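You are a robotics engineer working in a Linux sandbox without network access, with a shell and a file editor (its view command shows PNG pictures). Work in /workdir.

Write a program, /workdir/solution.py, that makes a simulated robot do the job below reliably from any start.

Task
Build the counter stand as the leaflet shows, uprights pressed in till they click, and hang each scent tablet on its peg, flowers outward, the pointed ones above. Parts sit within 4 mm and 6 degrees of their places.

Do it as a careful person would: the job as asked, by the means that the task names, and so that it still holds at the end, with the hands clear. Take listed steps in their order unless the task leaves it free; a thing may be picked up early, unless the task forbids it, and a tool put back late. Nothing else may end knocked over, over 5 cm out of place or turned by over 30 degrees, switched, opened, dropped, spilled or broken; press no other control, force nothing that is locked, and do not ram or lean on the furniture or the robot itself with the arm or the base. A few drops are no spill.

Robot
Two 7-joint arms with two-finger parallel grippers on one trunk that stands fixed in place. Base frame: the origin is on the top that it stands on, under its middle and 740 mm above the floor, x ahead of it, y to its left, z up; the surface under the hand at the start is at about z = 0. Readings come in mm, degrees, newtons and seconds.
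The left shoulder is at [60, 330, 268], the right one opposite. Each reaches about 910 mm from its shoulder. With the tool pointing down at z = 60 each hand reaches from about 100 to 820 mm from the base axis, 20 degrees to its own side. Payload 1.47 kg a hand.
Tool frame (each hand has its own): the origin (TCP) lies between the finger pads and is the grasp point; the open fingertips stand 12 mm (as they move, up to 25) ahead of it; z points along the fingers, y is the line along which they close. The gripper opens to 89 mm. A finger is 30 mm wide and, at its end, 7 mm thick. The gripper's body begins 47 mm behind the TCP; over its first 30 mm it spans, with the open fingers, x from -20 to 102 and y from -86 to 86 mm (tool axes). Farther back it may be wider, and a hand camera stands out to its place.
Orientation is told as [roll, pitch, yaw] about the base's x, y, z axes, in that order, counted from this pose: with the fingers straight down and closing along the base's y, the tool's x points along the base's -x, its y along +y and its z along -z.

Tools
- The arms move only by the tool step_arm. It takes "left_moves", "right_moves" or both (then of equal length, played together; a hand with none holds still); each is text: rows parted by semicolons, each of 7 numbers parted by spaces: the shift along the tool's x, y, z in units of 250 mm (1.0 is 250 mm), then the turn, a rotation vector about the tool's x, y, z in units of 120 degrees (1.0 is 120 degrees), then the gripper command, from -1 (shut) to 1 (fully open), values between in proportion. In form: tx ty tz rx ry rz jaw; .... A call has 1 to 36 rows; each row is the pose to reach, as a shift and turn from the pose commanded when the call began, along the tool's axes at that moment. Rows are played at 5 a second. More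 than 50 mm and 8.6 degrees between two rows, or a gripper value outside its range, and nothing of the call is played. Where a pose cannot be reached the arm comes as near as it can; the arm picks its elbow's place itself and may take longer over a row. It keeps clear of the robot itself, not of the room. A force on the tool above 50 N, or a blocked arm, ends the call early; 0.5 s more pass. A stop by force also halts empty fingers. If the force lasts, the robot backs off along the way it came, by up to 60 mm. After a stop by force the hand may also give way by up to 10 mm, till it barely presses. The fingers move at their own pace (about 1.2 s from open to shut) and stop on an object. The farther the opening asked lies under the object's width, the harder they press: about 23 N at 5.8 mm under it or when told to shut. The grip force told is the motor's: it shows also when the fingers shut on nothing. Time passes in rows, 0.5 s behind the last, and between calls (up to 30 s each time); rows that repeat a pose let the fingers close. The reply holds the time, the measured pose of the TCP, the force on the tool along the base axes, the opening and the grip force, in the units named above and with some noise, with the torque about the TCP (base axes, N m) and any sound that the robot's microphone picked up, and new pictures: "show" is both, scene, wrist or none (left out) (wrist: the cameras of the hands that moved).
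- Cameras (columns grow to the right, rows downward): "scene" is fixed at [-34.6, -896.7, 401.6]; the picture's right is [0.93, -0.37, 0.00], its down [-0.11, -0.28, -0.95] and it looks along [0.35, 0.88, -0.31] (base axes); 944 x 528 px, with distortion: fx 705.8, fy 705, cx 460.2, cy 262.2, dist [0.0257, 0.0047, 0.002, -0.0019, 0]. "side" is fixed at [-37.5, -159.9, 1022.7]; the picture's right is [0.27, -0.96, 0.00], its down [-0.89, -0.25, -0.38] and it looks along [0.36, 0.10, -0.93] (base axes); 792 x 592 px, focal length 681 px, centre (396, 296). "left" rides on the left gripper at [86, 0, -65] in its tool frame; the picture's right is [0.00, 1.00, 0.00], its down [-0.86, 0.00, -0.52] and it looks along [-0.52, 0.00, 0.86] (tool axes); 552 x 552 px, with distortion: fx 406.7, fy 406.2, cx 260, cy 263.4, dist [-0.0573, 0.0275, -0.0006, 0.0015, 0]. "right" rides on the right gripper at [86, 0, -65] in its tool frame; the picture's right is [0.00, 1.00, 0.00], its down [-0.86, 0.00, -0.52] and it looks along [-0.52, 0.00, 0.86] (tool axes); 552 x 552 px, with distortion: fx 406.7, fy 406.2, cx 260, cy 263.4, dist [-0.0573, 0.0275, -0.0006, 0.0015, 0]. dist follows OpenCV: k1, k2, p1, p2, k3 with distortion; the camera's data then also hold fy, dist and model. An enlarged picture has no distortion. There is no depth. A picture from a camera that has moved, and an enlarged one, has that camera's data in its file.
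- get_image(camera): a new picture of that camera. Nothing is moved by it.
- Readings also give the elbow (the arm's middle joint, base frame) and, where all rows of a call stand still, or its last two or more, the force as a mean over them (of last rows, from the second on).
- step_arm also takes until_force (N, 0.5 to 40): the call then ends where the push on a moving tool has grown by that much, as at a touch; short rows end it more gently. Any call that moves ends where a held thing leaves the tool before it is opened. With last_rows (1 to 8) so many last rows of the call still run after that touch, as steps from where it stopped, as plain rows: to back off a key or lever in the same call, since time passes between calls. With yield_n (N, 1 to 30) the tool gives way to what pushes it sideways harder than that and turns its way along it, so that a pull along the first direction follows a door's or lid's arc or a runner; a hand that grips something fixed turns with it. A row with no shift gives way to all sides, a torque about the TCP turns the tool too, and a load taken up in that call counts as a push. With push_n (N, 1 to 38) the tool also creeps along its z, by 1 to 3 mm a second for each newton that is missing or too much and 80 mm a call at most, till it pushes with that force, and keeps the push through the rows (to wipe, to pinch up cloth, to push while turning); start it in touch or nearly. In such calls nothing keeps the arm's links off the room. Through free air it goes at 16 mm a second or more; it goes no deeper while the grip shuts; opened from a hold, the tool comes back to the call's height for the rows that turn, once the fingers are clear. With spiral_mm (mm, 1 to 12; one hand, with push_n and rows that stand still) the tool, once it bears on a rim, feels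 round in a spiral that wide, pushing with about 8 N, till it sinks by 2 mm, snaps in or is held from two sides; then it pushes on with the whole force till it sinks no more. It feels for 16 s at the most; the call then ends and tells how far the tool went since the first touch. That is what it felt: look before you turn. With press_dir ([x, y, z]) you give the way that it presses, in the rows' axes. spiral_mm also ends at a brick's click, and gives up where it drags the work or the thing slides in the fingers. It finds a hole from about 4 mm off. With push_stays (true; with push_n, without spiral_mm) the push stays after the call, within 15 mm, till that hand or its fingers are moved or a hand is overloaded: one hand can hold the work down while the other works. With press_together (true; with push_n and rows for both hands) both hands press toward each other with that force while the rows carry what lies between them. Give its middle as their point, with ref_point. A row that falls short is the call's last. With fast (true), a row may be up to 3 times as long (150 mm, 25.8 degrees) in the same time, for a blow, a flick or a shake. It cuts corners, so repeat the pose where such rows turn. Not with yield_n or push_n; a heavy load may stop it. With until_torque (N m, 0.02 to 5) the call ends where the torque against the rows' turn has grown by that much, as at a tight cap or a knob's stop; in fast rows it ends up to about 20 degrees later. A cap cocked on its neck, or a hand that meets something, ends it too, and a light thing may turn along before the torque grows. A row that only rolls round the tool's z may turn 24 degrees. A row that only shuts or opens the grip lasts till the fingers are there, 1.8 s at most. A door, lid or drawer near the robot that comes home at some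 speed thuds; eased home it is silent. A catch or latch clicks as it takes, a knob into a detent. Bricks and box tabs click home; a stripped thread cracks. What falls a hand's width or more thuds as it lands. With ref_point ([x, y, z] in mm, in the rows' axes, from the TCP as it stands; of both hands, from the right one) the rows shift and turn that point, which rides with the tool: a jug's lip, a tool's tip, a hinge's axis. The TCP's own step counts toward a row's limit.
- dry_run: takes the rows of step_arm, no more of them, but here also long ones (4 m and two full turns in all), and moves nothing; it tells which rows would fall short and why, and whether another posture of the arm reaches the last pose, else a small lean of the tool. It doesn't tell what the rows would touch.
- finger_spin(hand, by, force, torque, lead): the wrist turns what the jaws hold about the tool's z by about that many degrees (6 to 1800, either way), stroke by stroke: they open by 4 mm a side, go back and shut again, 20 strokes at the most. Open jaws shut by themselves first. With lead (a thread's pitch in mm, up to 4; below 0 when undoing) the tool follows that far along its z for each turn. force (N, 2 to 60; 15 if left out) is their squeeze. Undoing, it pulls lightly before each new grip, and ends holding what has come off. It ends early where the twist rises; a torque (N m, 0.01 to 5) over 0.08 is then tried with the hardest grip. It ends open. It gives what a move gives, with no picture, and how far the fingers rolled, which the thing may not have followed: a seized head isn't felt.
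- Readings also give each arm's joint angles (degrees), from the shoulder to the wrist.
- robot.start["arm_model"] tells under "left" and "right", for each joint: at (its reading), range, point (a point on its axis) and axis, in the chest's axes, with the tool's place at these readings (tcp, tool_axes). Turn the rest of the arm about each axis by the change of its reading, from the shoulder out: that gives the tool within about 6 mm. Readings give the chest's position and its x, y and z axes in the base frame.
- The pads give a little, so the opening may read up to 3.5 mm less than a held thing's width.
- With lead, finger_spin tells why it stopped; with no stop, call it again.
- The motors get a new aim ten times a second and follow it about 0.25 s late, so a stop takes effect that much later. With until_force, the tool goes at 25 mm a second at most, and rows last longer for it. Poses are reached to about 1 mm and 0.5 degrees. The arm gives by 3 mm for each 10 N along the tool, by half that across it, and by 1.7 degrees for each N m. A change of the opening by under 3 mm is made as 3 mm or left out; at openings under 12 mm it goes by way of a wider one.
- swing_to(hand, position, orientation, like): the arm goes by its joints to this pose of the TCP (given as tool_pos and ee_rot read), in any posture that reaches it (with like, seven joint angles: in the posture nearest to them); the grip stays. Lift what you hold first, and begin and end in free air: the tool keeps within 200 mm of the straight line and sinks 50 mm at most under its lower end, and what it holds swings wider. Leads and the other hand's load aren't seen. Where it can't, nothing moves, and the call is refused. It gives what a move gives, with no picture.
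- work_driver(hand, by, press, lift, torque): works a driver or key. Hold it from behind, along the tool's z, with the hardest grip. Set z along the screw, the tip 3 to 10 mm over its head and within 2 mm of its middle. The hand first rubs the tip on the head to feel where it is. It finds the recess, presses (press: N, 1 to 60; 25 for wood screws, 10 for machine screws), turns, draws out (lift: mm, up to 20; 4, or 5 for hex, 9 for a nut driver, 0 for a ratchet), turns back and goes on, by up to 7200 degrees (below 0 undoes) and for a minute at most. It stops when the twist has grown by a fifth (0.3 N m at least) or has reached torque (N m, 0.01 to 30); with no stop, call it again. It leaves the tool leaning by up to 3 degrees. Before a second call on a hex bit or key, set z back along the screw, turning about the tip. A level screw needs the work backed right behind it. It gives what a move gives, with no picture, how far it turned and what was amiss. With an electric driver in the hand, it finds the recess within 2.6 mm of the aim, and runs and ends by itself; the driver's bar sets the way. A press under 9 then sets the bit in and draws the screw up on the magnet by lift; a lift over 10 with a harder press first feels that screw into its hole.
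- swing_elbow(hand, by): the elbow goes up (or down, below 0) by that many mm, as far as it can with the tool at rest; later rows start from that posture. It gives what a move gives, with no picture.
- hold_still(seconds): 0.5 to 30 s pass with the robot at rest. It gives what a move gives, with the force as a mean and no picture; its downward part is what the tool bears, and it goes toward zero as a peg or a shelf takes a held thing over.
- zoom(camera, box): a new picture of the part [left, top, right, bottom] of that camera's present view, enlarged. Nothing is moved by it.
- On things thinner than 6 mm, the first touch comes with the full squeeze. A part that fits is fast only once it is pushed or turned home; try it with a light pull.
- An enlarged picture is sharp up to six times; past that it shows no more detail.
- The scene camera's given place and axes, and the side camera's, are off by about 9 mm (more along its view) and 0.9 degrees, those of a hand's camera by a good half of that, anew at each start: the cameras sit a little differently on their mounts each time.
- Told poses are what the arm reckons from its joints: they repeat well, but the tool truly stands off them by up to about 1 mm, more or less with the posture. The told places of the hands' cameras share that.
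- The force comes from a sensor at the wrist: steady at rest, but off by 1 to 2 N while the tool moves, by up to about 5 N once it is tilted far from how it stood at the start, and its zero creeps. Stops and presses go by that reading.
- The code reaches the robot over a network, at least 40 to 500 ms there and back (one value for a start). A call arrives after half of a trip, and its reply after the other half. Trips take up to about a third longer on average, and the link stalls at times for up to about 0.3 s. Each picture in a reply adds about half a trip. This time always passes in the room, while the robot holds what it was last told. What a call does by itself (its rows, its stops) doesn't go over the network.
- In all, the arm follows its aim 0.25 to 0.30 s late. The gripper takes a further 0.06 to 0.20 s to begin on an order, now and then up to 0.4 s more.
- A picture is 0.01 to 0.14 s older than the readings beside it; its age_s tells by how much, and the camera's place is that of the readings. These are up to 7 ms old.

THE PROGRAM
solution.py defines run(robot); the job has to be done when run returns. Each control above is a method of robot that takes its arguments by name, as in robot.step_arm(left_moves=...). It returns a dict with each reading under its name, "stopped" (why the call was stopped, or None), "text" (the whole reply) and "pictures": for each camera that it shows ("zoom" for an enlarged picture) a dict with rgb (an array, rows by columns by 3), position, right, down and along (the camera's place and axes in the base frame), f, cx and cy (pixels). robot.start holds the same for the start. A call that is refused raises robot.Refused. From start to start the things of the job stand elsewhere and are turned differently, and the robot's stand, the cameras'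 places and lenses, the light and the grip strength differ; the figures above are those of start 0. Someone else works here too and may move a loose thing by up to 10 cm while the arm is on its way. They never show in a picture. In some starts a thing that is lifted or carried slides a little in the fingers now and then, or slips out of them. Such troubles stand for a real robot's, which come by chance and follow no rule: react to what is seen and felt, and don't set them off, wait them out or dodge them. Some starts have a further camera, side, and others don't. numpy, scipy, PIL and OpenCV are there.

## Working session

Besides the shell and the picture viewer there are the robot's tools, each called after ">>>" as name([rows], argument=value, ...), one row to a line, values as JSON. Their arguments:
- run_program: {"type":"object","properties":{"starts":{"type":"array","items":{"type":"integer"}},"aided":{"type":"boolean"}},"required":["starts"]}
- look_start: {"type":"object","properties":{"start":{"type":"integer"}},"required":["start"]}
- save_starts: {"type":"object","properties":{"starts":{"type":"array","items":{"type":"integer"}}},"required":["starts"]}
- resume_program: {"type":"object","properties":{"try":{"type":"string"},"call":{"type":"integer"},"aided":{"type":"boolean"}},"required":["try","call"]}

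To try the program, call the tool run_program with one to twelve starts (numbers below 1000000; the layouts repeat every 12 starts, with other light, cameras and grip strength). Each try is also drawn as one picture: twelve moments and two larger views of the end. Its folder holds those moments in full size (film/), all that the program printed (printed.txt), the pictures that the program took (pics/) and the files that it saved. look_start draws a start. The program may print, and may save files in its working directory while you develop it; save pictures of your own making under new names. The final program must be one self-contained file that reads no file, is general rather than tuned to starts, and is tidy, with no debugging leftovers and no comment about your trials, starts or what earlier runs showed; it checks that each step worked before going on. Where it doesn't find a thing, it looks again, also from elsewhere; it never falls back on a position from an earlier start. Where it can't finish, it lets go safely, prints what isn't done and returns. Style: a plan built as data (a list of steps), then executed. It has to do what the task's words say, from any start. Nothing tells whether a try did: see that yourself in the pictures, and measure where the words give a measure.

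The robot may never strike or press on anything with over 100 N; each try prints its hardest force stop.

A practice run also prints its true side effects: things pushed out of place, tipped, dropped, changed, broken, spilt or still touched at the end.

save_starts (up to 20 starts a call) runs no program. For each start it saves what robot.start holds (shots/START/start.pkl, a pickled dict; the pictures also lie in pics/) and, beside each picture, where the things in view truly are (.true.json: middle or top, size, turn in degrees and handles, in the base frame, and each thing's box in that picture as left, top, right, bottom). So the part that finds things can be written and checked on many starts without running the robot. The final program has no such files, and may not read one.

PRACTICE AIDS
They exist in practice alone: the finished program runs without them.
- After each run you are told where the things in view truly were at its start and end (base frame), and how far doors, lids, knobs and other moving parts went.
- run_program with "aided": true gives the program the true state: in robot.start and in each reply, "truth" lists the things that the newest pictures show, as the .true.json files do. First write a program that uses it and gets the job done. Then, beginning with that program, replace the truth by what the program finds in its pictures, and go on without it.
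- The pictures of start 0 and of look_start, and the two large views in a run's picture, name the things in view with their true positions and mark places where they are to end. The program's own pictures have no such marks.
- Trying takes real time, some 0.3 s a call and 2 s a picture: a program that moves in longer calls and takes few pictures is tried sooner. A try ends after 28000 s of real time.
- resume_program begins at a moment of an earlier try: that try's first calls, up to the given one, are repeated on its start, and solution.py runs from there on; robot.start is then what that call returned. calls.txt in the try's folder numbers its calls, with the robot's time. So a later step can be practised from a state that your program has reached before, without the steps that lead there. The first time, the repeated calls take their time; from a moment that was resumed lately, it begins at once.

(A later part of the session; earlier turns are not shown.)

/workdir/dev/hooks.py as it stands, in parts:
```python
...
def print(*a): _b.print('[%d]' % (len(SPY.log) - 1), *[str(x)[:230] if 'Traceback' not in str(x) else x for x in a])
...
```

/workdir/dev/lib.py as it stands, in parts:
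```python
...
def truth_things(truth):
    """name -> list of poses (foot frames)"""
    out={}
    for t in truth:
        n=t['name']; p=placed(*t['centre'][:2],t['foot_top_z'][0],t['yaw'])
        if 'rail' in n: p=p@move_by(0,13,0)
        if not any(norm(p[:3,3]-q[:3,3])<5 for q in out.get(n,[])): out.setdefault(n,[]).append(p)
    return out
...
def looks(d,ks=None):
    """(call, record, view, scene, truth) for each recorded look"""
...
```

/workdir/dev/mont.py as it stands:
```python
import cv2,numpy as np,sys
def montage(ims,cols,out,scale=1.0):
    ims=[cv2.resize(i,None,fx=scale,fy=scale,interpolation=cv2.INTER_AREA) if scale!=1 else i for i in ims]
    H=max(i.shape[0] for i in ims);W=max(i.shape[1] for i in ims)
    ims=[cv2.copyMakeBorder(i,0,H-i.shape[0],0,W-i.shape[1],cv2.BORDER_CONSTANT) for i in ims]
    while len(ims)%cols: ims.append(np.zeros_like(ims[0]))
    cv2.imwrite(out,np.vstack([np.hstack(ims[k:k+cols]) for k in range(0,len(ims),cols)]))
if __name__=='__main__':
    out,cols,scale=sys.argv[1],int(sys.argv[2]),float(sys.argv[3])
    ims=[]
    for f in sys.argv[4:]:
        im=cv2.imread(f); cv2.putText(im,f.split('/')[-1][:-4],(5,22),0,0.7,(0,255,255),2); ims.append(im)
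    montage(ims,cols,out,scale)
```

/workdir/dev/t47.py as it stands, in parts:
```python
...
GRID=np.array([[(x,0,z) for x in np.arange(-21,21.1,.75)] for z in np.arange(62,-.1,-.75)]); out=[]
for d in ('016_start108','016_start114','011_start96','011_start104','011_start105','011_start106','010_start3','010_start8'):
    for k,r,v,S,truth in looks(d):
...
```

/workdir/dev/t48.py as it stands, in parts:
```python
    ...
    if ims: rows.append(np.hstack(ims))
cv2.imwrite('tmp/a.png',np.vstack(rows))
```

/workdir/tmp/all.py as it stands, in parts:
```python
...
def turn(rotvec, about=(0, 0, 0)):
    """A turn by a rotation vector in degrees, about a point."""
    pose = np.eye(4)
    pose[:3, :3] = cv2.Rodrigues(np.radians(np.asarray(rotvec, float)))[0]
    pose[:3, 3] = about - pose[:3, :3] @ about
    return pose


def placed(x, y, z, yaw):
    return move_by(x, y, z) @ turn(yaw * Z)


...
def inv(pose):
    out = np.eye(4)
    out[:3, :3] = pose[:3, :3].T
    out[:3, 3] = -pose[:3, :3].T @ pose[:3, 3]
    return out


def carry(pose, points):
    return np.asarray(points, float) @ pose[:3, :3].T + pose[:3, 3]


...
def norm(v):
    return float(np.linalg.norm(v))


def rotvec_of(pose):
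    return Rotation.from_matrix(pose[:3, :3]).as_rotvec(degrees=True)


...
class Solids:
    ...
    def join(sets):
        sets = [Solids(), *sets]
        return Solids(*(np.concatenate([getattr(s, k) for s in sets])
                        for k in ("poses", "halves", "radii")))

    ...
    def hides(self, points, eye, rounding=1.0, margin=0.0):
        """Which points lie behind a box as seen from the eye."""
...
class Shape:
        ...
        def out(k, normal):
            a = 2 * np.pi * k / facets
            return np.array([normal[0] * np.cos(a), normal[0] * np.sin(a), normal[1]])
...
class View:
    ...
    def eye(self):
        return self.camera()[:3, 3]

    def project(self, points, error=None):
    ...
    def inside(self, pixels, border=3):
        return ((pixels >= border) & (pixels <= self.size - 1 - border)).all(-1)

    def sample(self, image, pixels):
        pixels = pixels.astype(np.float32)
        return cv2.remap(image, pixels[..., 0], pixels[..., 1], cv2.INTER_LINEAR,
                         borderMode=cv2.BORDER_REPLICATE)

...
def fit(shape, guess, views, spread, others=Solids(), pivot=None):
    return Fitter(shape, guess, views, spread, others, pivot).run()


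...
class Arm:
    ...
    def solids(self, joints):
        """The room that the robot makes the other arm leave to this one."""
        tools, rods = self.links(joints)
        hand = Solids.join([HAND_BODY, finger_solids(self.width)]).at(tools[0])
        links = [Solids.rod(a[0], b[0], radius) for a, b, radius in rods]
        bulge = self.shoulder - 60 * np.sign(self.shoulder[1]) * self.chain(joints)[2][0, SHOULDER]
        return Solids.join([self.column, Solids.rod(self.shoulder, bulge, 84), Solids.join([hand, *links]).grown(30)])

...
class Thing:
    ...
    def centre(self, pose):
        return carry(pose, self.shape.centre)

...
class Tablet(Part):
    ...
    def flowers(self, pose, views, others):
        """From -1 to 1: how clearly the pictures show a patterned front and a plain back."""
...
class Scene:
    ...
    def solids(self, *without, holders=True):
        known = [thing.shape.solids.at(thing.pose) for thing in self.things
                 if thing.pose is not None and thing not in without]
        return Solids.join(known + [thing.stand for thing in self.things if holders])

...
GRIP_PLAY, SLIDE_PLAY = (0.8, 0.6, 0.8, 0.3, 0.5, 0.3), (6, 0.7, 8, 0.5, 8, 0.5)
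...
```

```bash
cd /workdir; export OMP_NUM_THREADS=1; cat > dev/t52.py <<'E'
from lib import *
f1=lambda v:' '.join('%5.1f'%x for x in v)
for d in sys.argv[1:]:
  for k,r,v,S,truth in looks(d):
    if not r['held'] or r['caller']!='seat': continue
    p=S.by[r['held']]; spins=(np.eye(4),turn(180*Z))
    n,g=min(((n,inv(g.tool)@spin) for n,g in enumerate(p.grasps) for spin in spins[:1+isinstance(p,Sign)]),key=lambda e:norm((e[1]-r['grip'])[:3,2])*50+norm((e[1]-r['grip'])[:3,3])+(0 if isinstance(p,Upright) else 50*norm((e[1]-r['grip'])[:3,0])))
    others=S.solids(p,holders=False); o='%4d %-22s %s g%-2d'%(k,p.name,r['arm'][0],n)
    for sp in (GRIP_PLAY,SLIDE_PLAY):
        f=fit(p.shape,v.tool@g,[v],sp,others,pivot=v.tool); e=inv(v.tool)@f.pose
        o+=' | s%.2f t%.2f %s %s'%(f.score,f.tint,f1(p.centre(e)-p.centre(g)),f1(rotvec_of(e@inv(g))[1:2]))
    if isinstance(p,Tablet): o+=' fl %.2f'%p.flowers(f.pose,[v],others)
    print(o,flush=True)
E
python3 dev/t52.py 016_start114 > tmp/o1.txt & python3 dev/t52.py 016_start108 > tmp/o2.txt; wait; cat tmp/o1.txt; echo; cat tmp/o2.txt
```

```text
 703 left tall upright      r g0  | s0.89 t0.86   0.0  -0.0  -0.5   0.1 | s0.91 t0.87   1.1  -0.1  -1.3  -0.2
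 706 left tall upright      r g0  | s0.85 t0.86  -0.0  -0.0  -0.5   0.1 | s0.80 t0.91  -0.2  -0.0   5.3  -1.0
 724 right tall upright     r g0  | s0.90 t0.87  -0.4   0.2  -0.7   0.0 | s0.94 t0.86   0.1   0.1  -1.4  -0.1
 727 right tall upright     r g0  | s0.91 t0.88  -0.4   0.1  -0.9   0.1 | s0.86 t0.92  -1.7   0.2   6.7  -1.1
 746 left short upright     r g0  | s0.82 t0.74  -0.2  -0.1  -0.2  -0.1 | s0.82 t0.74  -0.1  -0.1  -0.3  -0.3
 749 left short upright     r g0  | s0.83 t0.69  -0.2  -0.1  -0.2  -0.1 | s0.84 t0.69  -0.0  -0.1  -0.3  -0.2
 768 right short upright    r g0  | s0.77 t0.74  -0.2   0.0  -0.1  -0.1 | s0.87 t0.77   0.8  -0.1  -2.0   0.0
 771 right short upright    r g0  | s0.75 t0.73  -0.2  -0.0  -0.1  -0.0 | s0.87 t0.76   0.9  -0.1  -2.0   0.1
 790 plain rail             r g1  | s0.88 t0.98  -0.5  -0.0  -0.4  -0.0 | s0.88 t0.98  -0.9  -0.0  -0.3   0.1
 793 plain rail             r g1  | s0.90 t0.97  -0.6  -0.0  -0.3   0.0 | s0.92 t0.97  -1.0  -0.0  -0.1   0.0
 809 slotted rail           r g1  | s0.94 t0.98  -0.2   0.0  -0.1   0.0 | s0.92 t0.98  -0.1   0.1   0.2   0.4
 812 slotted rail           r g1  | s0.93 t0.98  -0.2   0.0  -0.1   0.0 | s0.93 t0.98  -0.2   0.0  -0.1   0.1
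 822 slotted rail           r g1  | s0.94 t0.98  -0.3   0.0  -0.2   0.1 | s0.92 t0.98  -0.1   0.1   0.1   0.5
 825 slotted rail           r g1  | s0.92 t0.98  -0.3   0.0  -0.2   0.0 | s0.92 t0.98  -0.3   0.0  -0.2   0.1
 835 slotted rail           r g1  | s0.93 t0.98  -0.3   0.0  -0.2   0.0 | s0.90 t0.98  -0.2   0.1   0.1   0.4
 838 slotted rail           r g1  | s0.93 t0.98  -0.3   0.0  -0.2   0.0 | s0.93 t0.98  -0.4   0.0  -0.2   0.0
 850 slotted rail           r g1  | s0.89 t0.98   0.9  -0.1   2.9  -0.1 | s0.92 t0.98  -0.0   0.0   4.3   0.0
 853 slotted rail           r g1  | s0.62 t0.98   1.1  -0.3   2.0   0.2 | s0.90 t0.98  -0.0   0.0   4.2   0.0
 995 blue arched tablet     r g3  | s0.98 t0.85   0.4  -0.2  -0.3  -0.2 | s0.98 t0.85   0.7  -0.2  -0.5  -0.5 fl 0.67
 998 blue arched tablet     r g3  | s0.97 t0.82   0.3  -0.2  -0.3  -0.1 | s0.98 t0.82   0.6  -0.2  -0.5  -0.5 fl 0.67
1061 green arched tablet    l g3  | s0.48 t0.59  -0.0  -0.2   0.6   0.1 | s0.92 t0.61  -3.0  -0.2   1.9   0.3 fl 0.67
1064 green arched tablet    l g3  | s0.44 t0.62   0.2  -0.1   0.5   0.1 | s0.88 t0.65  -3.2  -0.2   2.0   0.5 fl 0.67
1112 purple pointed tablet  l g5  | s0.99 t0.95  -0.9  -0.0  -0.6  -0.2 | s0.99 t0.95  -1.2  -0.0  -0.4   0.0 fl 0.67
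1115 purple pointed tablet  l g5  | s0.99 t0.93  -1.0  -0.0  -0.6  -0.2 | s0.99 t0.93  -1.2  -0.0  -0.4  -0.1 fl 0.67
1144 green pointed tablet   r g1  | s0.67 t0.77  -0.5  -0.0  -0.3  -0.1 | s0.70 t0.77  -2.1   0.1   0.5   1.8 fl -0.17
1147 green pointed tablet   r g1  | s0.73 t0.79  -0.6  -0.0  -0.3  -0.2 | s0.73 t0.78  -0.7  -0.0  -0.1  -0.6 fl -0.47
1175 green pointed tablet   l g3  | s0.79 t0.72  -0.3  -0.1   0.2  -0.0 | s0.94 t0.69  -2.3  -0.0   1.2   2.1 fl 0.67
1178 green pointed tablet   l g3  | s0.52 t0.83  -0.2  -0.2  -0.0   0.0 | s0.94 t0.82  -3.1  -0.0   1.4   1.0 fl 0.67
1213 pink pointed tablet    l g4  | s0.87 t0.73  -0.9   0.0  -0.7  -0.1 | s0.86 t0.74  -2.0  -0.0   0.1   0.4 fl 0.67
1216 pink pointed tablet    l g4  | s0.80 t0.35  -0.7   0.0  -1.3   0.2 | s0.86 t0.35  -3.1   0.0  -0.1   1.7 fl 0.00
1220 pink pointed tablet    l g4  | s0.86 t0.69  -1.0   0.1  -1.3   0.1 | s0.89 t0.69  -2.1   0.0  -0.7   1.1 fl 0.67
1223 pink pointed tablet    l g4  | s0.76 t0.35  -0.6   0.0  -1.3   0.2 | s0.85 t0.37  -3.9   0.0   0.3   1.5 fl 0.00
1227 pink pointed tablet    l g4  | s0.86 t0.70  -1.0   0.1  -1.3   0.1 | s0.88 t0.70  -2.1   0.0  -0.7   1.1 fl 0.67
1230 pink pointed tablet    l g4  | s0.68 t0.35  -0.6   0.0  -1.3   0.1 | s0.88 t0.37  -3.3   0.0  -0.3   1.9 fl 0.00
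1252 pink pointed tablet    l g3  | s0.87 t0.97  -1.2  -0.0  -0.4  -0.3 | s0.98 t0.97  -2.4  -0.0   0.3   0.7 fl 0.67
1255 pink pointed tablet    l g3  | s0.90 t0.96  -1.3  -0.0  -0.4  -0.2 | s0.96 t0.95  -2.3  -0.0   0.2   0.7 fl 0.67
1283 yellow pointed tablet  r g1  | s0.73 t0.91  -0.6  -0.0  -0.8  -0.1 | s0.74 t0.92  -1.3   0.0  -0.5   0.5 fl -0.58
1303 yellow pointed tablet  r g4  | s0.88 t0.66  -0.7  -0.1  -0.1  -0.2 | s0.86 t0.68  -1.7  -0.0   0.6   0.1 fl 0.67
1306 yellow pointed tablet  r g4  | s0.85 t0.32  -0.2  -0.1  -0.2   0.1 | s0.84 t0.33  -2.0   0.0   0.8   0.2 fl 0.00
1310 yellow pointed tablet  r g4  | s0.88 t0.63  -0.7  -0.1  -0.1  -0.3 | s0.89 t0.65  -1.4  -0.0   0.4  -0.1 fl 0.67
1313 yellow pointed tablet  r g4  | s0.82 t0.27  -0.2  -0.1  -0.2   0.0 | s0.85 t0.27  -2.1   0.0   0.9   0.2 fl 0.00
1317 yellow pointed tablet  r g4  | s0.88 t0.64  -0.7  -0.1  -0.1  -0.3 | s0.89 t0.66  -1.5  -0.0   0.4   0.0 fl 0.67
1320 yellow pointed tablet  r g4  | s0.84 t0.35  -0.2  -0.1  -0.3   0.1 | s0.85 t0.38  -2.3   0.1   1.0   0.1 fl 0.00
1324 yellow pointed tablet  r g4  | s0.88 t0.64  -0.7  -0.1  -0.1  -0.3 | s0.88 t0.65  -1.5  -0.0   0.4  -0.0 fl 0.67
1327 yellow pointed tablet  r g4  | s0.82 t0.30  -0.2  -0.1  -0.2   0.1 | s0.85 t0.32  -2.2   0.0   0.9   0.1 fl 0.00
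1347 yellow pointed tablet  r g4  | s0.87 t0.64  -0.2  -0.1  -0.4   0.2 | s0.88 t0.65  -0.9  -0.0   0.1   1.1 fl 0.67
1350 yellow pointed tablet  r g4  | s0.84 t0.26  -0.3  -0.1  -0.4   0.1 | s0.85 t0.27  -1.8   0.1   0.7   1.4 fl 0.00
1354 yellow pointed tablet  r g4  | s0.73 t0.59  -0.8  -0.1  -1.1  -0.0 | s0.88 t0.59  -2.2  -0.0  -0.6   2.4 fl 0.67
1357 yellow pointed tablet  r g4  | s0.64 t0.21  -0.7  -0.1  -1.2   0.1 | s0.82 t0.21  -2.6  -0.0  -0.3   2.6 fl 0.00
1386 yellow pointed tablet  l g4  | s0.54 t0.58  -0.3   0.1  -0.2   0.1 | s0.87 t0.61  -2.9   0.0   1.1   0.3 fl 0.67
1389 yellow pointed tablet  l g4  | s0.80 t0.17  -0.2   0.1  -0.2   0.1 | s0.83 t0.17  -3.1   0.0   1.3   0.7 fl 0.00
1411 yellow pointed tablet  l g6  | s0.86 t0.91  -0.5  -0.0  -0.8   0.1 | s0.87 t0.91  -0.4  -0.0  -0.9   0.1 fl 0.67
1414 yellow pointed tablet  l g6  | s0.84 t0.83  -0.5  -0.0  -0.8   0.1 | s0.87 t0.82   0.4   0.0  -1.5   0.0 fl 0.52
1442 yellow pointed tablet  l g7  | s0.88 t0.95  -0.9   0.0  -1.4  -0.1 | s0.87 t0.95  -0.3  -0.0  -1.9  -1.0 fl 0.67
1445 yellow pointed tablet  l g7  | s0.80 t0.89  -0.9   0.1  -1.4  -0.1 | s0.86 t0.90  -0.0  -0.0  -2.2  -0.2 fl 0.67
1463 header sign            l g0  | s0.84 t0.25  -0.6  -0.1  -0.2  -0.0 | s0.73 t0.23   5.1  -0.0   2.1  -0.9
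1467 header sign            l g0  | s0.84 t0.45  -0.6  -0.1  -0.2  -0.0 | s0.74 t0.38   4.3  -0.1   1.4  -1.9
1470 header sign            l g0  | s0.97 t0.15  -0.2   0.0  -0.2   0.1 | s0.97 t0.15   0.5   0.0  -2.0   0.2
1474 header sign            l g0  | s0.75 t0.54  -0.7   0.1  -0.3   0.0 | s0.87 t0.61  -1.4   0.3   4.5  -4.2
1477 header sign            l g0  | s0.90 t0.42  -0.3   0.0  -0.2   0.0 | s0.76 t0.52   4.0   0.5   5.8  -0.3

 237 left tall upright      r g0  | s0.90 t0.80   0.6  -0.1   0.1   0.3 | s0.76 t0.85  -0.3  -0.1  18.0  -3.1
 240 left tall upright      r g0  | s0.85 t0.81  -0.1  -0.0  -0.1  -0.1 | s0.90 t0.81   1.5  -0.0   2.9  -0.6
 263 right tall upright     l g0  | s0.92 t0.93  -0.8  -0.1  -0.5  -0.2 | s0.92 t0.94  -1.5  -0.1  -0.1  -0.1
 266 right tall upright     l g0  | s0.91 t0.92  -0.7  -0.1  -0.5  -0.2 | s0.89 t0.92  -2.7   0.0   6.1  -1.1
 284 left short upright     l g0  | s0.55 t0.81  -0.1  -0.1   0.0  -0.0 | s0.87 t0.88  -2.7   0.0  -1.3   0.9
 287 left short upright     l g0  | s0.61 t0.67  -0.2  -0.1  -0.1  -0.0 | s0.85 t0.75  -2.2   0.0  -1.5   0.9
 297 left short upright     l g0  | s0.56 t0.84  -0.2  -0.1  -0.1  -0.0 | s0.87 t0.90  -2.4   0.0  -1.5   0.8
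 300 left short upright     l g0  | s0.64 t0.62  -0.2  -0.1  -0.1   0.0 | s0.86 t0.67  -2.2   0.0  -1.5   0.8
 320 right short upright    l g0  | s0.54 t0.85  -0.2  -0.1  -0.0  -0.0 | s0.85 t0.90  -2.1   0.0  -1.7   0.7
 323 right short upright    l g0  | s0.56 t0.84  -0.1  -0.1  -0.1  -0.0 | s0.86 t0.90  -2.1  -0.0  -1.6   0.8
 341 plain rail             l g1  | s0.81 t0.95  -0.4   0.0  -0.6  -0.1 | s0.79 t0.94  -0.4  -0.0  -1.3   0.1
 344 plain rail             l g1  | s0.93 t0.90  -0.6   0.0  -0.6   0.0 | s0.90 t0.90  -0.6   0.0  -0.9   0.1
 361 slotted rail           l g1  | s0.90 t0.92  -0.2  -0.0  -1.2   0.2 | s0.90 t0.93  -0.1  -0.0  -1.4   0.3
 364 slotted rail           l g1  | s0.88 t0.94  -0.4   0.0  -1.0  -0.1 | s0.89 t0.94  -0.5   0.0  -1.3  -0.2
 374 slotted rail           l g1  | s0.92 t0.93  -0.1   0.0  -1.2   0.2 | s0.92 t0.93   0.1  -0.0  -1.5   0.3
 377 slotted rail           l g1  | s0.90 t0.94  -0.3   0.0  -0.9  -0.1 | s0.90 t0.94  -0.3   0.0  -1.3  -0.2
 387 slotted rail           l g1  | s0.92 t0.93  -0.0   0.0  -1.2   0.2 | s0.94 t0.92   0.0  -0.0  -1.4   0.2
 390 slotted rail           l g1  | s0.90 t0.94  -0.3   0.0  -0.9  -0.1 | s0.89 t0.94  -0.1   0.0  -1.2   0.0
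 400 slotted rail           l g1  | s0.92 t0.95  -0.0   0.0  -1.2   0.1 | s0.92 t0.95   0.1  -0.0  -1.3   0.2
 403 slotted rail           l g1  | s0.89 t0.94  -0.2   0.0  -0.9  -0.1 | s0.89 t0.94  -0.2   0.0  -1.2  -0.1
 439 slotted rail           r g1  | s0.80 t0.96   1.1   0.1   0.5   0.1 | s0.79 t0.95   1.5   0.1   0.6   0.5
 442 slotted rail           r g1  | s0.77 t0.98   1.1   0.1   0.5   0.1 | s0.76 t0.98   1.4   0.1   0.6   0.5
 464 slotted rail           l g4  | s0.85 t0.97  -1.9   0.1  -0.2  -0.3 | s0.91 t0.98  -2.8   0.1  -0.4  -0.2
 467 slotted rail           l g4  | s0.82 t0.97  -1.9   0.1  -0.3  -0.3 | s0.90 t0.97  -2.4   0.1  -0.8   0.2
 502 pink arched tablet     l g3  | s0.82 t0.88  -0.4  -0.3  -0.2   0.1 | s0.96 t0.90  -1.5  -0.2   0.4   1.3 fl 0.67
 505 pink arched tablet     l g3  | s0.84 t0.90  -0.7  -0.3  -0.1  -0.0 | s0.96 t0.90  -1.7  -0.2   0.5   1.1 fl 0.67
 540 yellow arched tablet   l g3  | s0.94 t0.71  -0.1  -0.4   1.0  -0.1 | s0.96 t0.72  -0.3  -0.3   1.1  -0.0 fl 0.67
 543 yellow arched tablet   l g3  | s0.93 t0.72  -0.1  -0.3   1.0  -0.1 | s0.94 t0.73  -0.4  -0.3   1.2  -0.1 fl 0.67
 581 green arched tablet    l g3  | s0.96 t0.82  -1.2  -0.2  -1.6  -0.1 | s0.96 t0.81  -1.4  -0.2  -1.6   0.1 fl 0.67
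 584 green arched tablet    l g3  | s0.93 t0.83  -1.2  -0.2  -1.6  -0.0 | s0.93 t0.83  -1.5  -0.2  -1.5   0.3 fl 0.67
 624 purple pointed tablet  r g7  | s0.67 t0.94   0.7   0.0   0.7   0.1 | s0.69 t0.93  -0.9   0.0   1.2   6.0 fl -0.30
 644 purple pointed tablet  r g6  | s0.41 t0.68   0.9  -0.0   1.1  -0.1 | s0.90 t0.70  -1.0  -0.0   3.8   3.0 fl 0.67
 647 purple pointed tablet  r g6  | s0.42 t0.62   0.9   0.1   0.8  -0.0 | s0.91 t0.67  -0.4  -0.0   3.2   3.0 fl 0.52
 667 purple pointed tablet  r g0  | s0.90 t0.67   0.6  -0.0   1.3  -0.2 | s0.93 t0.67  -0.4  -0.0   2.3  -0.1 fl 0.67
 670 purple pointed tablet  r g0  | s0.89 t0.54   0.7  -0.0   1.3  -0.2 | s0.90 t0.54   0.1  -0.0   2.0  -0.4 fl 0.52
 690 purple pointed tablet  r g4  | s0.87 t0.71   0.5  -0.0   1.1  -0.1 | s0.92 t0.72  -0.6  -0.0   2.1   0.3 fl 0.67
 693 purple pointed tablet  r g4  | s0.77 t0.38   0.7  -0.0   1.1  -0.1 | s0.53 t0.67  -5.8  -0.1   4.1  -4.0 fl 0.00
 697 purple pointed tablet  r g4  | s0.88 t0.71   0.5  -0.0   1.1  -0.1 | s0.92 t0.72  -0.3  -0.0   1.8   0.1 fl 0.67
 700 purple pointed tablet  r g4  | s0.85 t0.42   0.6  -0.1   1.1  -0.1 | s0.47 t0.70  -6.5  -0.1   3.9  -5.8 fl 0.00
 704 purple pointed tablet  r g4  | s0.87 t0.72   0.5  -0.0   1.1  -0.1 | s0.90 t0.73  -0.5  -0.0   2.0   0.2 fl 0.67
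 707 purple pointed tablet  r g4  | s0.87 t0.34   0.7  -0.0   1.1  -0.1 | s0.92 t0.39  -0.6  -0.1   2.2   0.1 fl 0.00
 711 purple pointed tablet  r g4  | s0.88 t0.69   0.6  -0.0   1.1  -0.1 | s0.88 t0.70  -0.3  -0.0   1.9   0.2 fl 0.67
 714 purple pointed tablet  r g4  | s0.87 t0.39   0.7  -0.0   1.2  -0.1 | s0.90 t0.44  -0.1  -0.0   1.8  -0.1 fl 0.00
 734 purple pointed tablet  r g2  | s0.47 t0.64   1.2  -0.2   1.5  -0.1 | s0.91 t0.66  -0.4  -0.0   3.4   0.6 fl 0.67
 737 purple pointed tablet  r g2  | s0.43 t0.61   1.2   0.1   1.4  -0.0 | s0.87 t0.63  -0.8  -0.1   3.8   0.7 fl 0.51
 774 green pointed tablet   r g2  | s0.27 t0.61   1.5   0.1   1.3   0.2 | s0.92 t0.58  -0.6  -0.0   4.7   0.2 fl 0.67
 777 green pointed tablet   r g2  | s0.24 t0.60   1.4  -0.0   0.9   0.3 | s0.89 t0.51  -0.4  -0.0   4.7   0.2 fl 0.51
 797 green pointed tablet   r g0  | s0.89 t0.54   0.3  -0.0   1.3  -0.5 | s0.91 t0.55  -0.7  -0.0   2.2  -0.4 fl 0.67
 800 green pointed tablet   r g0  | s0.92 t0.49   0.5   0.0   1.3  -0.4 | s0.94 t0.49  -0.4  -0.0   2.1  -0.6 fl 0.51
 820 green pointed tablet   r g2  | s0.70 t0.52   0.6  -0.3   0.6   0.2 | s0.92 t0.52  -1.1  -0.0   2.0   1.8 fl 0.67
 823 green pointed tablet   r g2  | s0.69 t0.29   0.3   0.1   0.5   0.0 | s0.89 t0.31  -1.5  -0.0   2.6   2.0 fl 0.51
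 843 green pointed tablet   r g4  | s0.81 t0.49   0.7  -0.0   0.4   0.3 | s0.90 t0.51  -0.4  -0.1   1.1   1.9 fl 0.67
 846 green pointed tablet   r g4  | s0.80 t0.08   0.1  -0.0   0.3   0.1 | s0.82 t0.08  -0.9  -0.0   1.5   1.7 fl 0.00
 866 green pointed tablet   r g4  | s0.89 t0.57   0.9  -0.1   1.5  -0.2 | s0.92 t0.58   0.3  -0.1   2.0  -0.1 fl 0.67
 869 green pointed tablet   r g4  | s0.83 t0.17   0.9  -0.1   1.5  -0.2 | s0.89 t0.19   0.0  -0.1   2.2  -0.3 fl 0.00
 873 green pointed tablet   r g4  | s0.89 t0.59   0.9  -0.1   1.5  -0.2 | s0.91 t0.60   0.5  -0.1   1.8  -0.2 fl 0.67
 876 green pointed tablet   r g4  | s0.85 t0.18   0.9  -0.1   1.5  -0.2 | s0.85 t0.18   0.3  -0.1   2.0  -0.2 fl 0.00
 880 green pointed tablet   r g4  | s0.89 t0.54   0.9  -0.1   1.5  -0.2 | s0.90 t0.54   0.5  -0.1   1.8  -0.2 fl 0.67
 890 green pointed tablet   r g4  | s0.87 t0.60   0.9  -0.1   1.5  -0.2 | s0.89 t0.60   0.5  -0.1   1.8  -0.1 fl 0.67
 893 green pointed tablet   r g4  | s0.84 t0.24   0.9  -0.1   1.5  -0.2 | s0.58 t0.54  -5.5  -0.1   4.6  -4.2 fl 0.00
 913 green pointed tablet   r g2  | s0.90 t0.56   1.1  -0.0   1.4  -0.0 | s0.90 t0.57   0.6  -0.0   1.9   0.2 fl 0.67
 916 green pointed tablet   r g2  | s0.85 t0.51   1.2   0.1   1.4   0.0 | s0.90 t0.51   1.1  -0.0   1.5  -0.2 fl 0.51
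 946 green pointed tablet   r g3  | s0.99 t0.67   1.6   0.0   2.1   0.2 | s0.99 t0.68   1.7   0.0   2.1   0.2 fl 0.67
 949 green pointed tablet   r g3  | s0.96 t0.69   1.6   0.0   2.0   0.1 | s0.97 t0.70   1.6   0.0   2.0   0.0 fl 0.67
 992 pink pointed tablet    l g2  | s0.90 t0.73  -1.2   0.0  -1.7   0.0 | s0.90 t0.73  -1.3   0.0  -1.7   0.1 fl 0.67
 995 pink pointed tablet    l g2  | s0.84 t0.45  -1.0   0.0  -1.6   0.1 | s0.89 t0.47  -1.7   0.1  -1.3   0.4 fl 0.00
1017 pink pointed tablet    l g1  | s0.83 t0.96  -0.4  -0.0  -1.7  -0.0 | s0.98 t0.96   0.6   0.0  -2.5  -0.4 fl 0.67
1020 pink pointed tablet    l g1  | s0.80 t0.96  -0.4  -0.0  -1.7  -0.1 | s0.97 t0.96   0.7   0.0  -2.6  -0.6 fl 0.67
1060 yellow pointed tablet  l g0  | s0.49 t0.73  -0.4   0.0  -0.3  -0.1 | s0.90 t0.70  -3.0   0.0  -0.7   4.9 fl 0.67
1063 yellow pointed tablet  l g2  | s0.74 t0.39  -0.7  -0.1  -1.2   0.2 | s0.87 t0.44  -4.0   0.1   0.4   1.0 fl 0.00
1085 yellow pointed tablet  l g2  | s0.90 t0.68  -1.5  -0.0  -2.2   0.2 | s0.91 t0.68  -1.6  -0.0  -2.1   0.3 fl 0.67
1088 yellow pointed tablet  l g2  | s0.79 t0.50  -1.1  -0.1  -2.1   0.2 | s0.88 t0.53  -1.9   0.0  -1.9   0.3 fl 0.00
1123 yellow pointed tablet  l g5  | s0.69 t0.97  -1.1   0.6  -1.2  -0.3 | s0.95 t0.79   0.8   0.0  -4.2   0.1 fl 0.67
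1126 yellow pointed tablet  l g5  | s0.49 t0.97  -0.6   0.6  -1.3  -0.1 | s0.94 t0.84   0.8   0.0  -4.2  -0.0 fl 0.67
1151 header sign            r g0  | s0.83 t0.73   0.1  -0.0   0.1   0.1 | s0.72 t0.70   3.1  -0.2   3.6  -0.8
1154 header sign            r g0  | s0.83 t0.59   0.5   0.1   0.2   0.1 | s0.84 t0.65   1.3  -0.2   2.3  -3.3
1180 blue arched tablet     l g1  | s0.78 t0.67  -0.9  -0.8  -1.4  -0.1 | s0.83 t0.67  -1.4  -0.7  -1.2  -0.3 fl 0.67
1183 blue arched tablet     l g1  | s0.72 t0.68  -0.9  -0.7  -1.4  -0.1 | s0.76 t0.70  -1.6  -0.7  -1.2   0.1 fl 0.67
1200 purple pointed tablet  l g0  | s0.83 t0.71  -0.8  -0.1  -0.4   0.0 | s0.93 t0.72  -2.5   0.0   0.9   0.8 fl 0.67
1203 purple pointed tablet  l g0  | s0.90 t0.62  -0.8  -0.1  -0.3  -0.1 | s0.92 t0.63  -2.5   0.0   0.9   0.7 fl 0.00
1225 purple pointed tablet  l g6  | s0.86 t0.67  -1.4   0.0  -1.8   0.1 | s0.87 t0.67  -1.4   0.0  -1.8   0.1 fl 0.67
1228 purple pointed tablet  l g6  | s0.89 t0.58  -1.3   0.0  -1.9   0.2 | s0.89 t0.58  -1.3   0.0  -1.9   0.2 fl 0.50
1253 purple pointed tablet  l g2  | s0.90 t0.75  -1.2   0.0  -1.4  -0.1 | s0.95 t0.76  -1.8   0.0  -1.0   0.2 fl 0.67
1256 purple pointed tablet  l g2  | s0.79 t0.43  -0.7   0.0  -1.3   0.1 | s0.89 t0.44  -1.7   0.1  -1.0   0.1 fl 0.00
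1281 purple pointed tablet  l g7  | s0.47 t0.93  -0.8  -0.1  -1.3  -0.1 | s0.92 t0.94   1.0   0.0  -3.2  -0.4 fl 0.67
1284 purple pointed tablet  l g7  | s0.47 t0.82  -0.6  -0.0  -1.2  -0.1 | s0.92 t0.81   1.6  -0.1  -3.7  -1.0 fl 0.67
```

```bash
cd /workdir; export OMP_NUM_THREADS=1; cat > dev/t53.py <<'E'
from lib import *
GRID=np.array([[(x,0,z) for x in np.arange(-62,62.1,.4)] for z in np.arange(52,-2.1,-.4)]); out=[]
for d in ('016_start108','016_start114','011_start96','011_start104','011_start105','011_start106','010_start3','010_start8'):
    best={}
    for k,r,v,S,truth in looks(d):
        for t in truth:
            if 'sign' not in t['name']: continue
            q=placed(*t['centre'][:2],t['foot_top_z'][0],t['yaw']); toward=carry(inv(q),v.eye)-(0,0,25); s=np.sign(toward[1])
            px=v.project(carry(q,GRID[:,::int(-s)]+3*s*Y)); res=abs(toward[1])*v.focal[0]/norm(toward)**2
            if v.inside(px).all() and res>best.get(s,(0,))[0] and not v.fingers.hides(carry(q,GRID[::20,::20].reshape(-1,3)),v.eye).any(): best[s]=(res,v.sample(v.smooth,px),k)
    for s in (-1,1):
        im=np.uint8(255*(best[s][1][...,::-1]/255)**.6) if s in best else np.zeros(GRID.shape,np.uint8); cv2.putText(im,'%s %d'%(d[9:],s),(0,12),0,.5,(0,0,255)); out.append(im)
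cv2.imwrite('tmp/a.png',np.vstack([np.hstack(out[i:i+4]) for i in range(0,16,4)]))
E
python3 dev/t53.py
```

```text
(no output)
```

View /workdir/tmp/a.png

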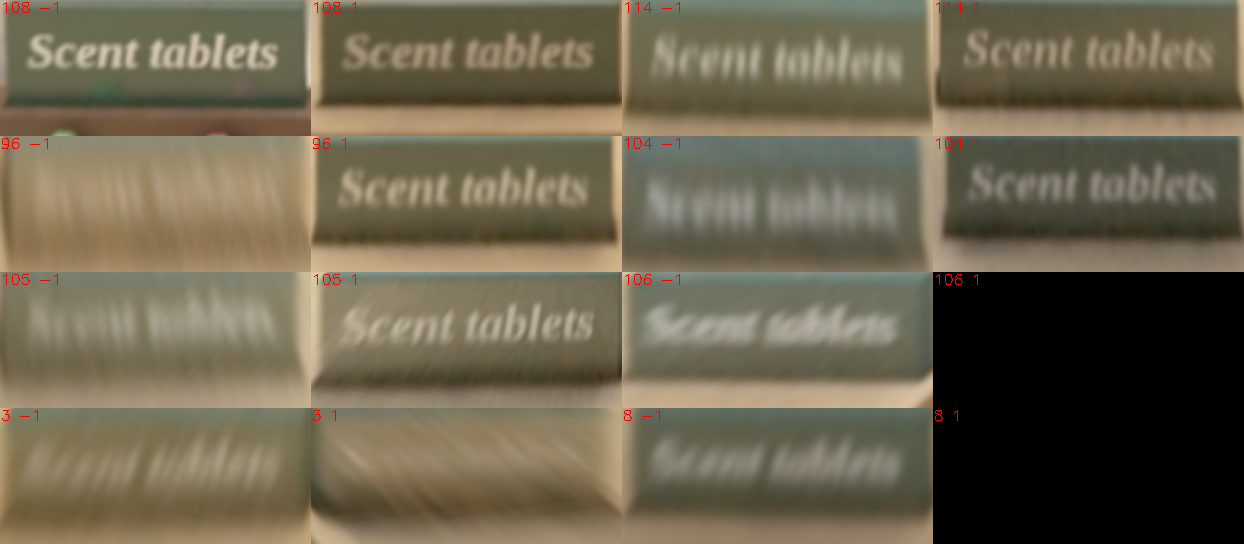

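```bash
cd /workdir; wc -l src/*.py; ls dev; ls runs | tail -20
```

```text
   184 src/01_geometry.py
   197 src/02_shapes.py
   367 src/03_vision.py
    91 src/04_search.py
   357 src/05_arm.py
   262 src/06_parts.py
   121 src/07_scene.py
   148 src/08_planning.py
   386 src/09_job.py
  2113 total
build.sh
cal.py
cal0.py
calls.py
cam0.py
ed.py
hooks.py
kin0.py
lib.py
meas0.py
meas1.py
meas2.py
mini.py
mont.py
replay.py
survey0.py
t1.py
t10.py
t11.py
t12.py
t13.py
t14.py
t15.py
t16.py
t17.py
t17b.py
t18.py
t19.py
t2.py
t20.py
t21.py
t22.py
t23.py
t24.py
t25.py
t26.py
t27.py
t28.py
t29.py
t3.py
t30.py
t31.py
t32.py
t33.py
t4.py
t40.py
t41.py
t42.py
t43.py
t44.py
t45.py
t46.py
t47.py
t48.py
t49.py
t5.py
t50.py
t51.py
t52.py
t53.py
t6.py
t7.py
t8.py
t9.py
times.py
011_start102
011_start103
011_start104
011_start105
011_start106
011_start107
011_start96
011_start97
011_start98
011_start99
012_start102
013_start102
014_start102
015_start102
016_start108
016_start109
016_start110
016_start113
016_start114
016_start119
```

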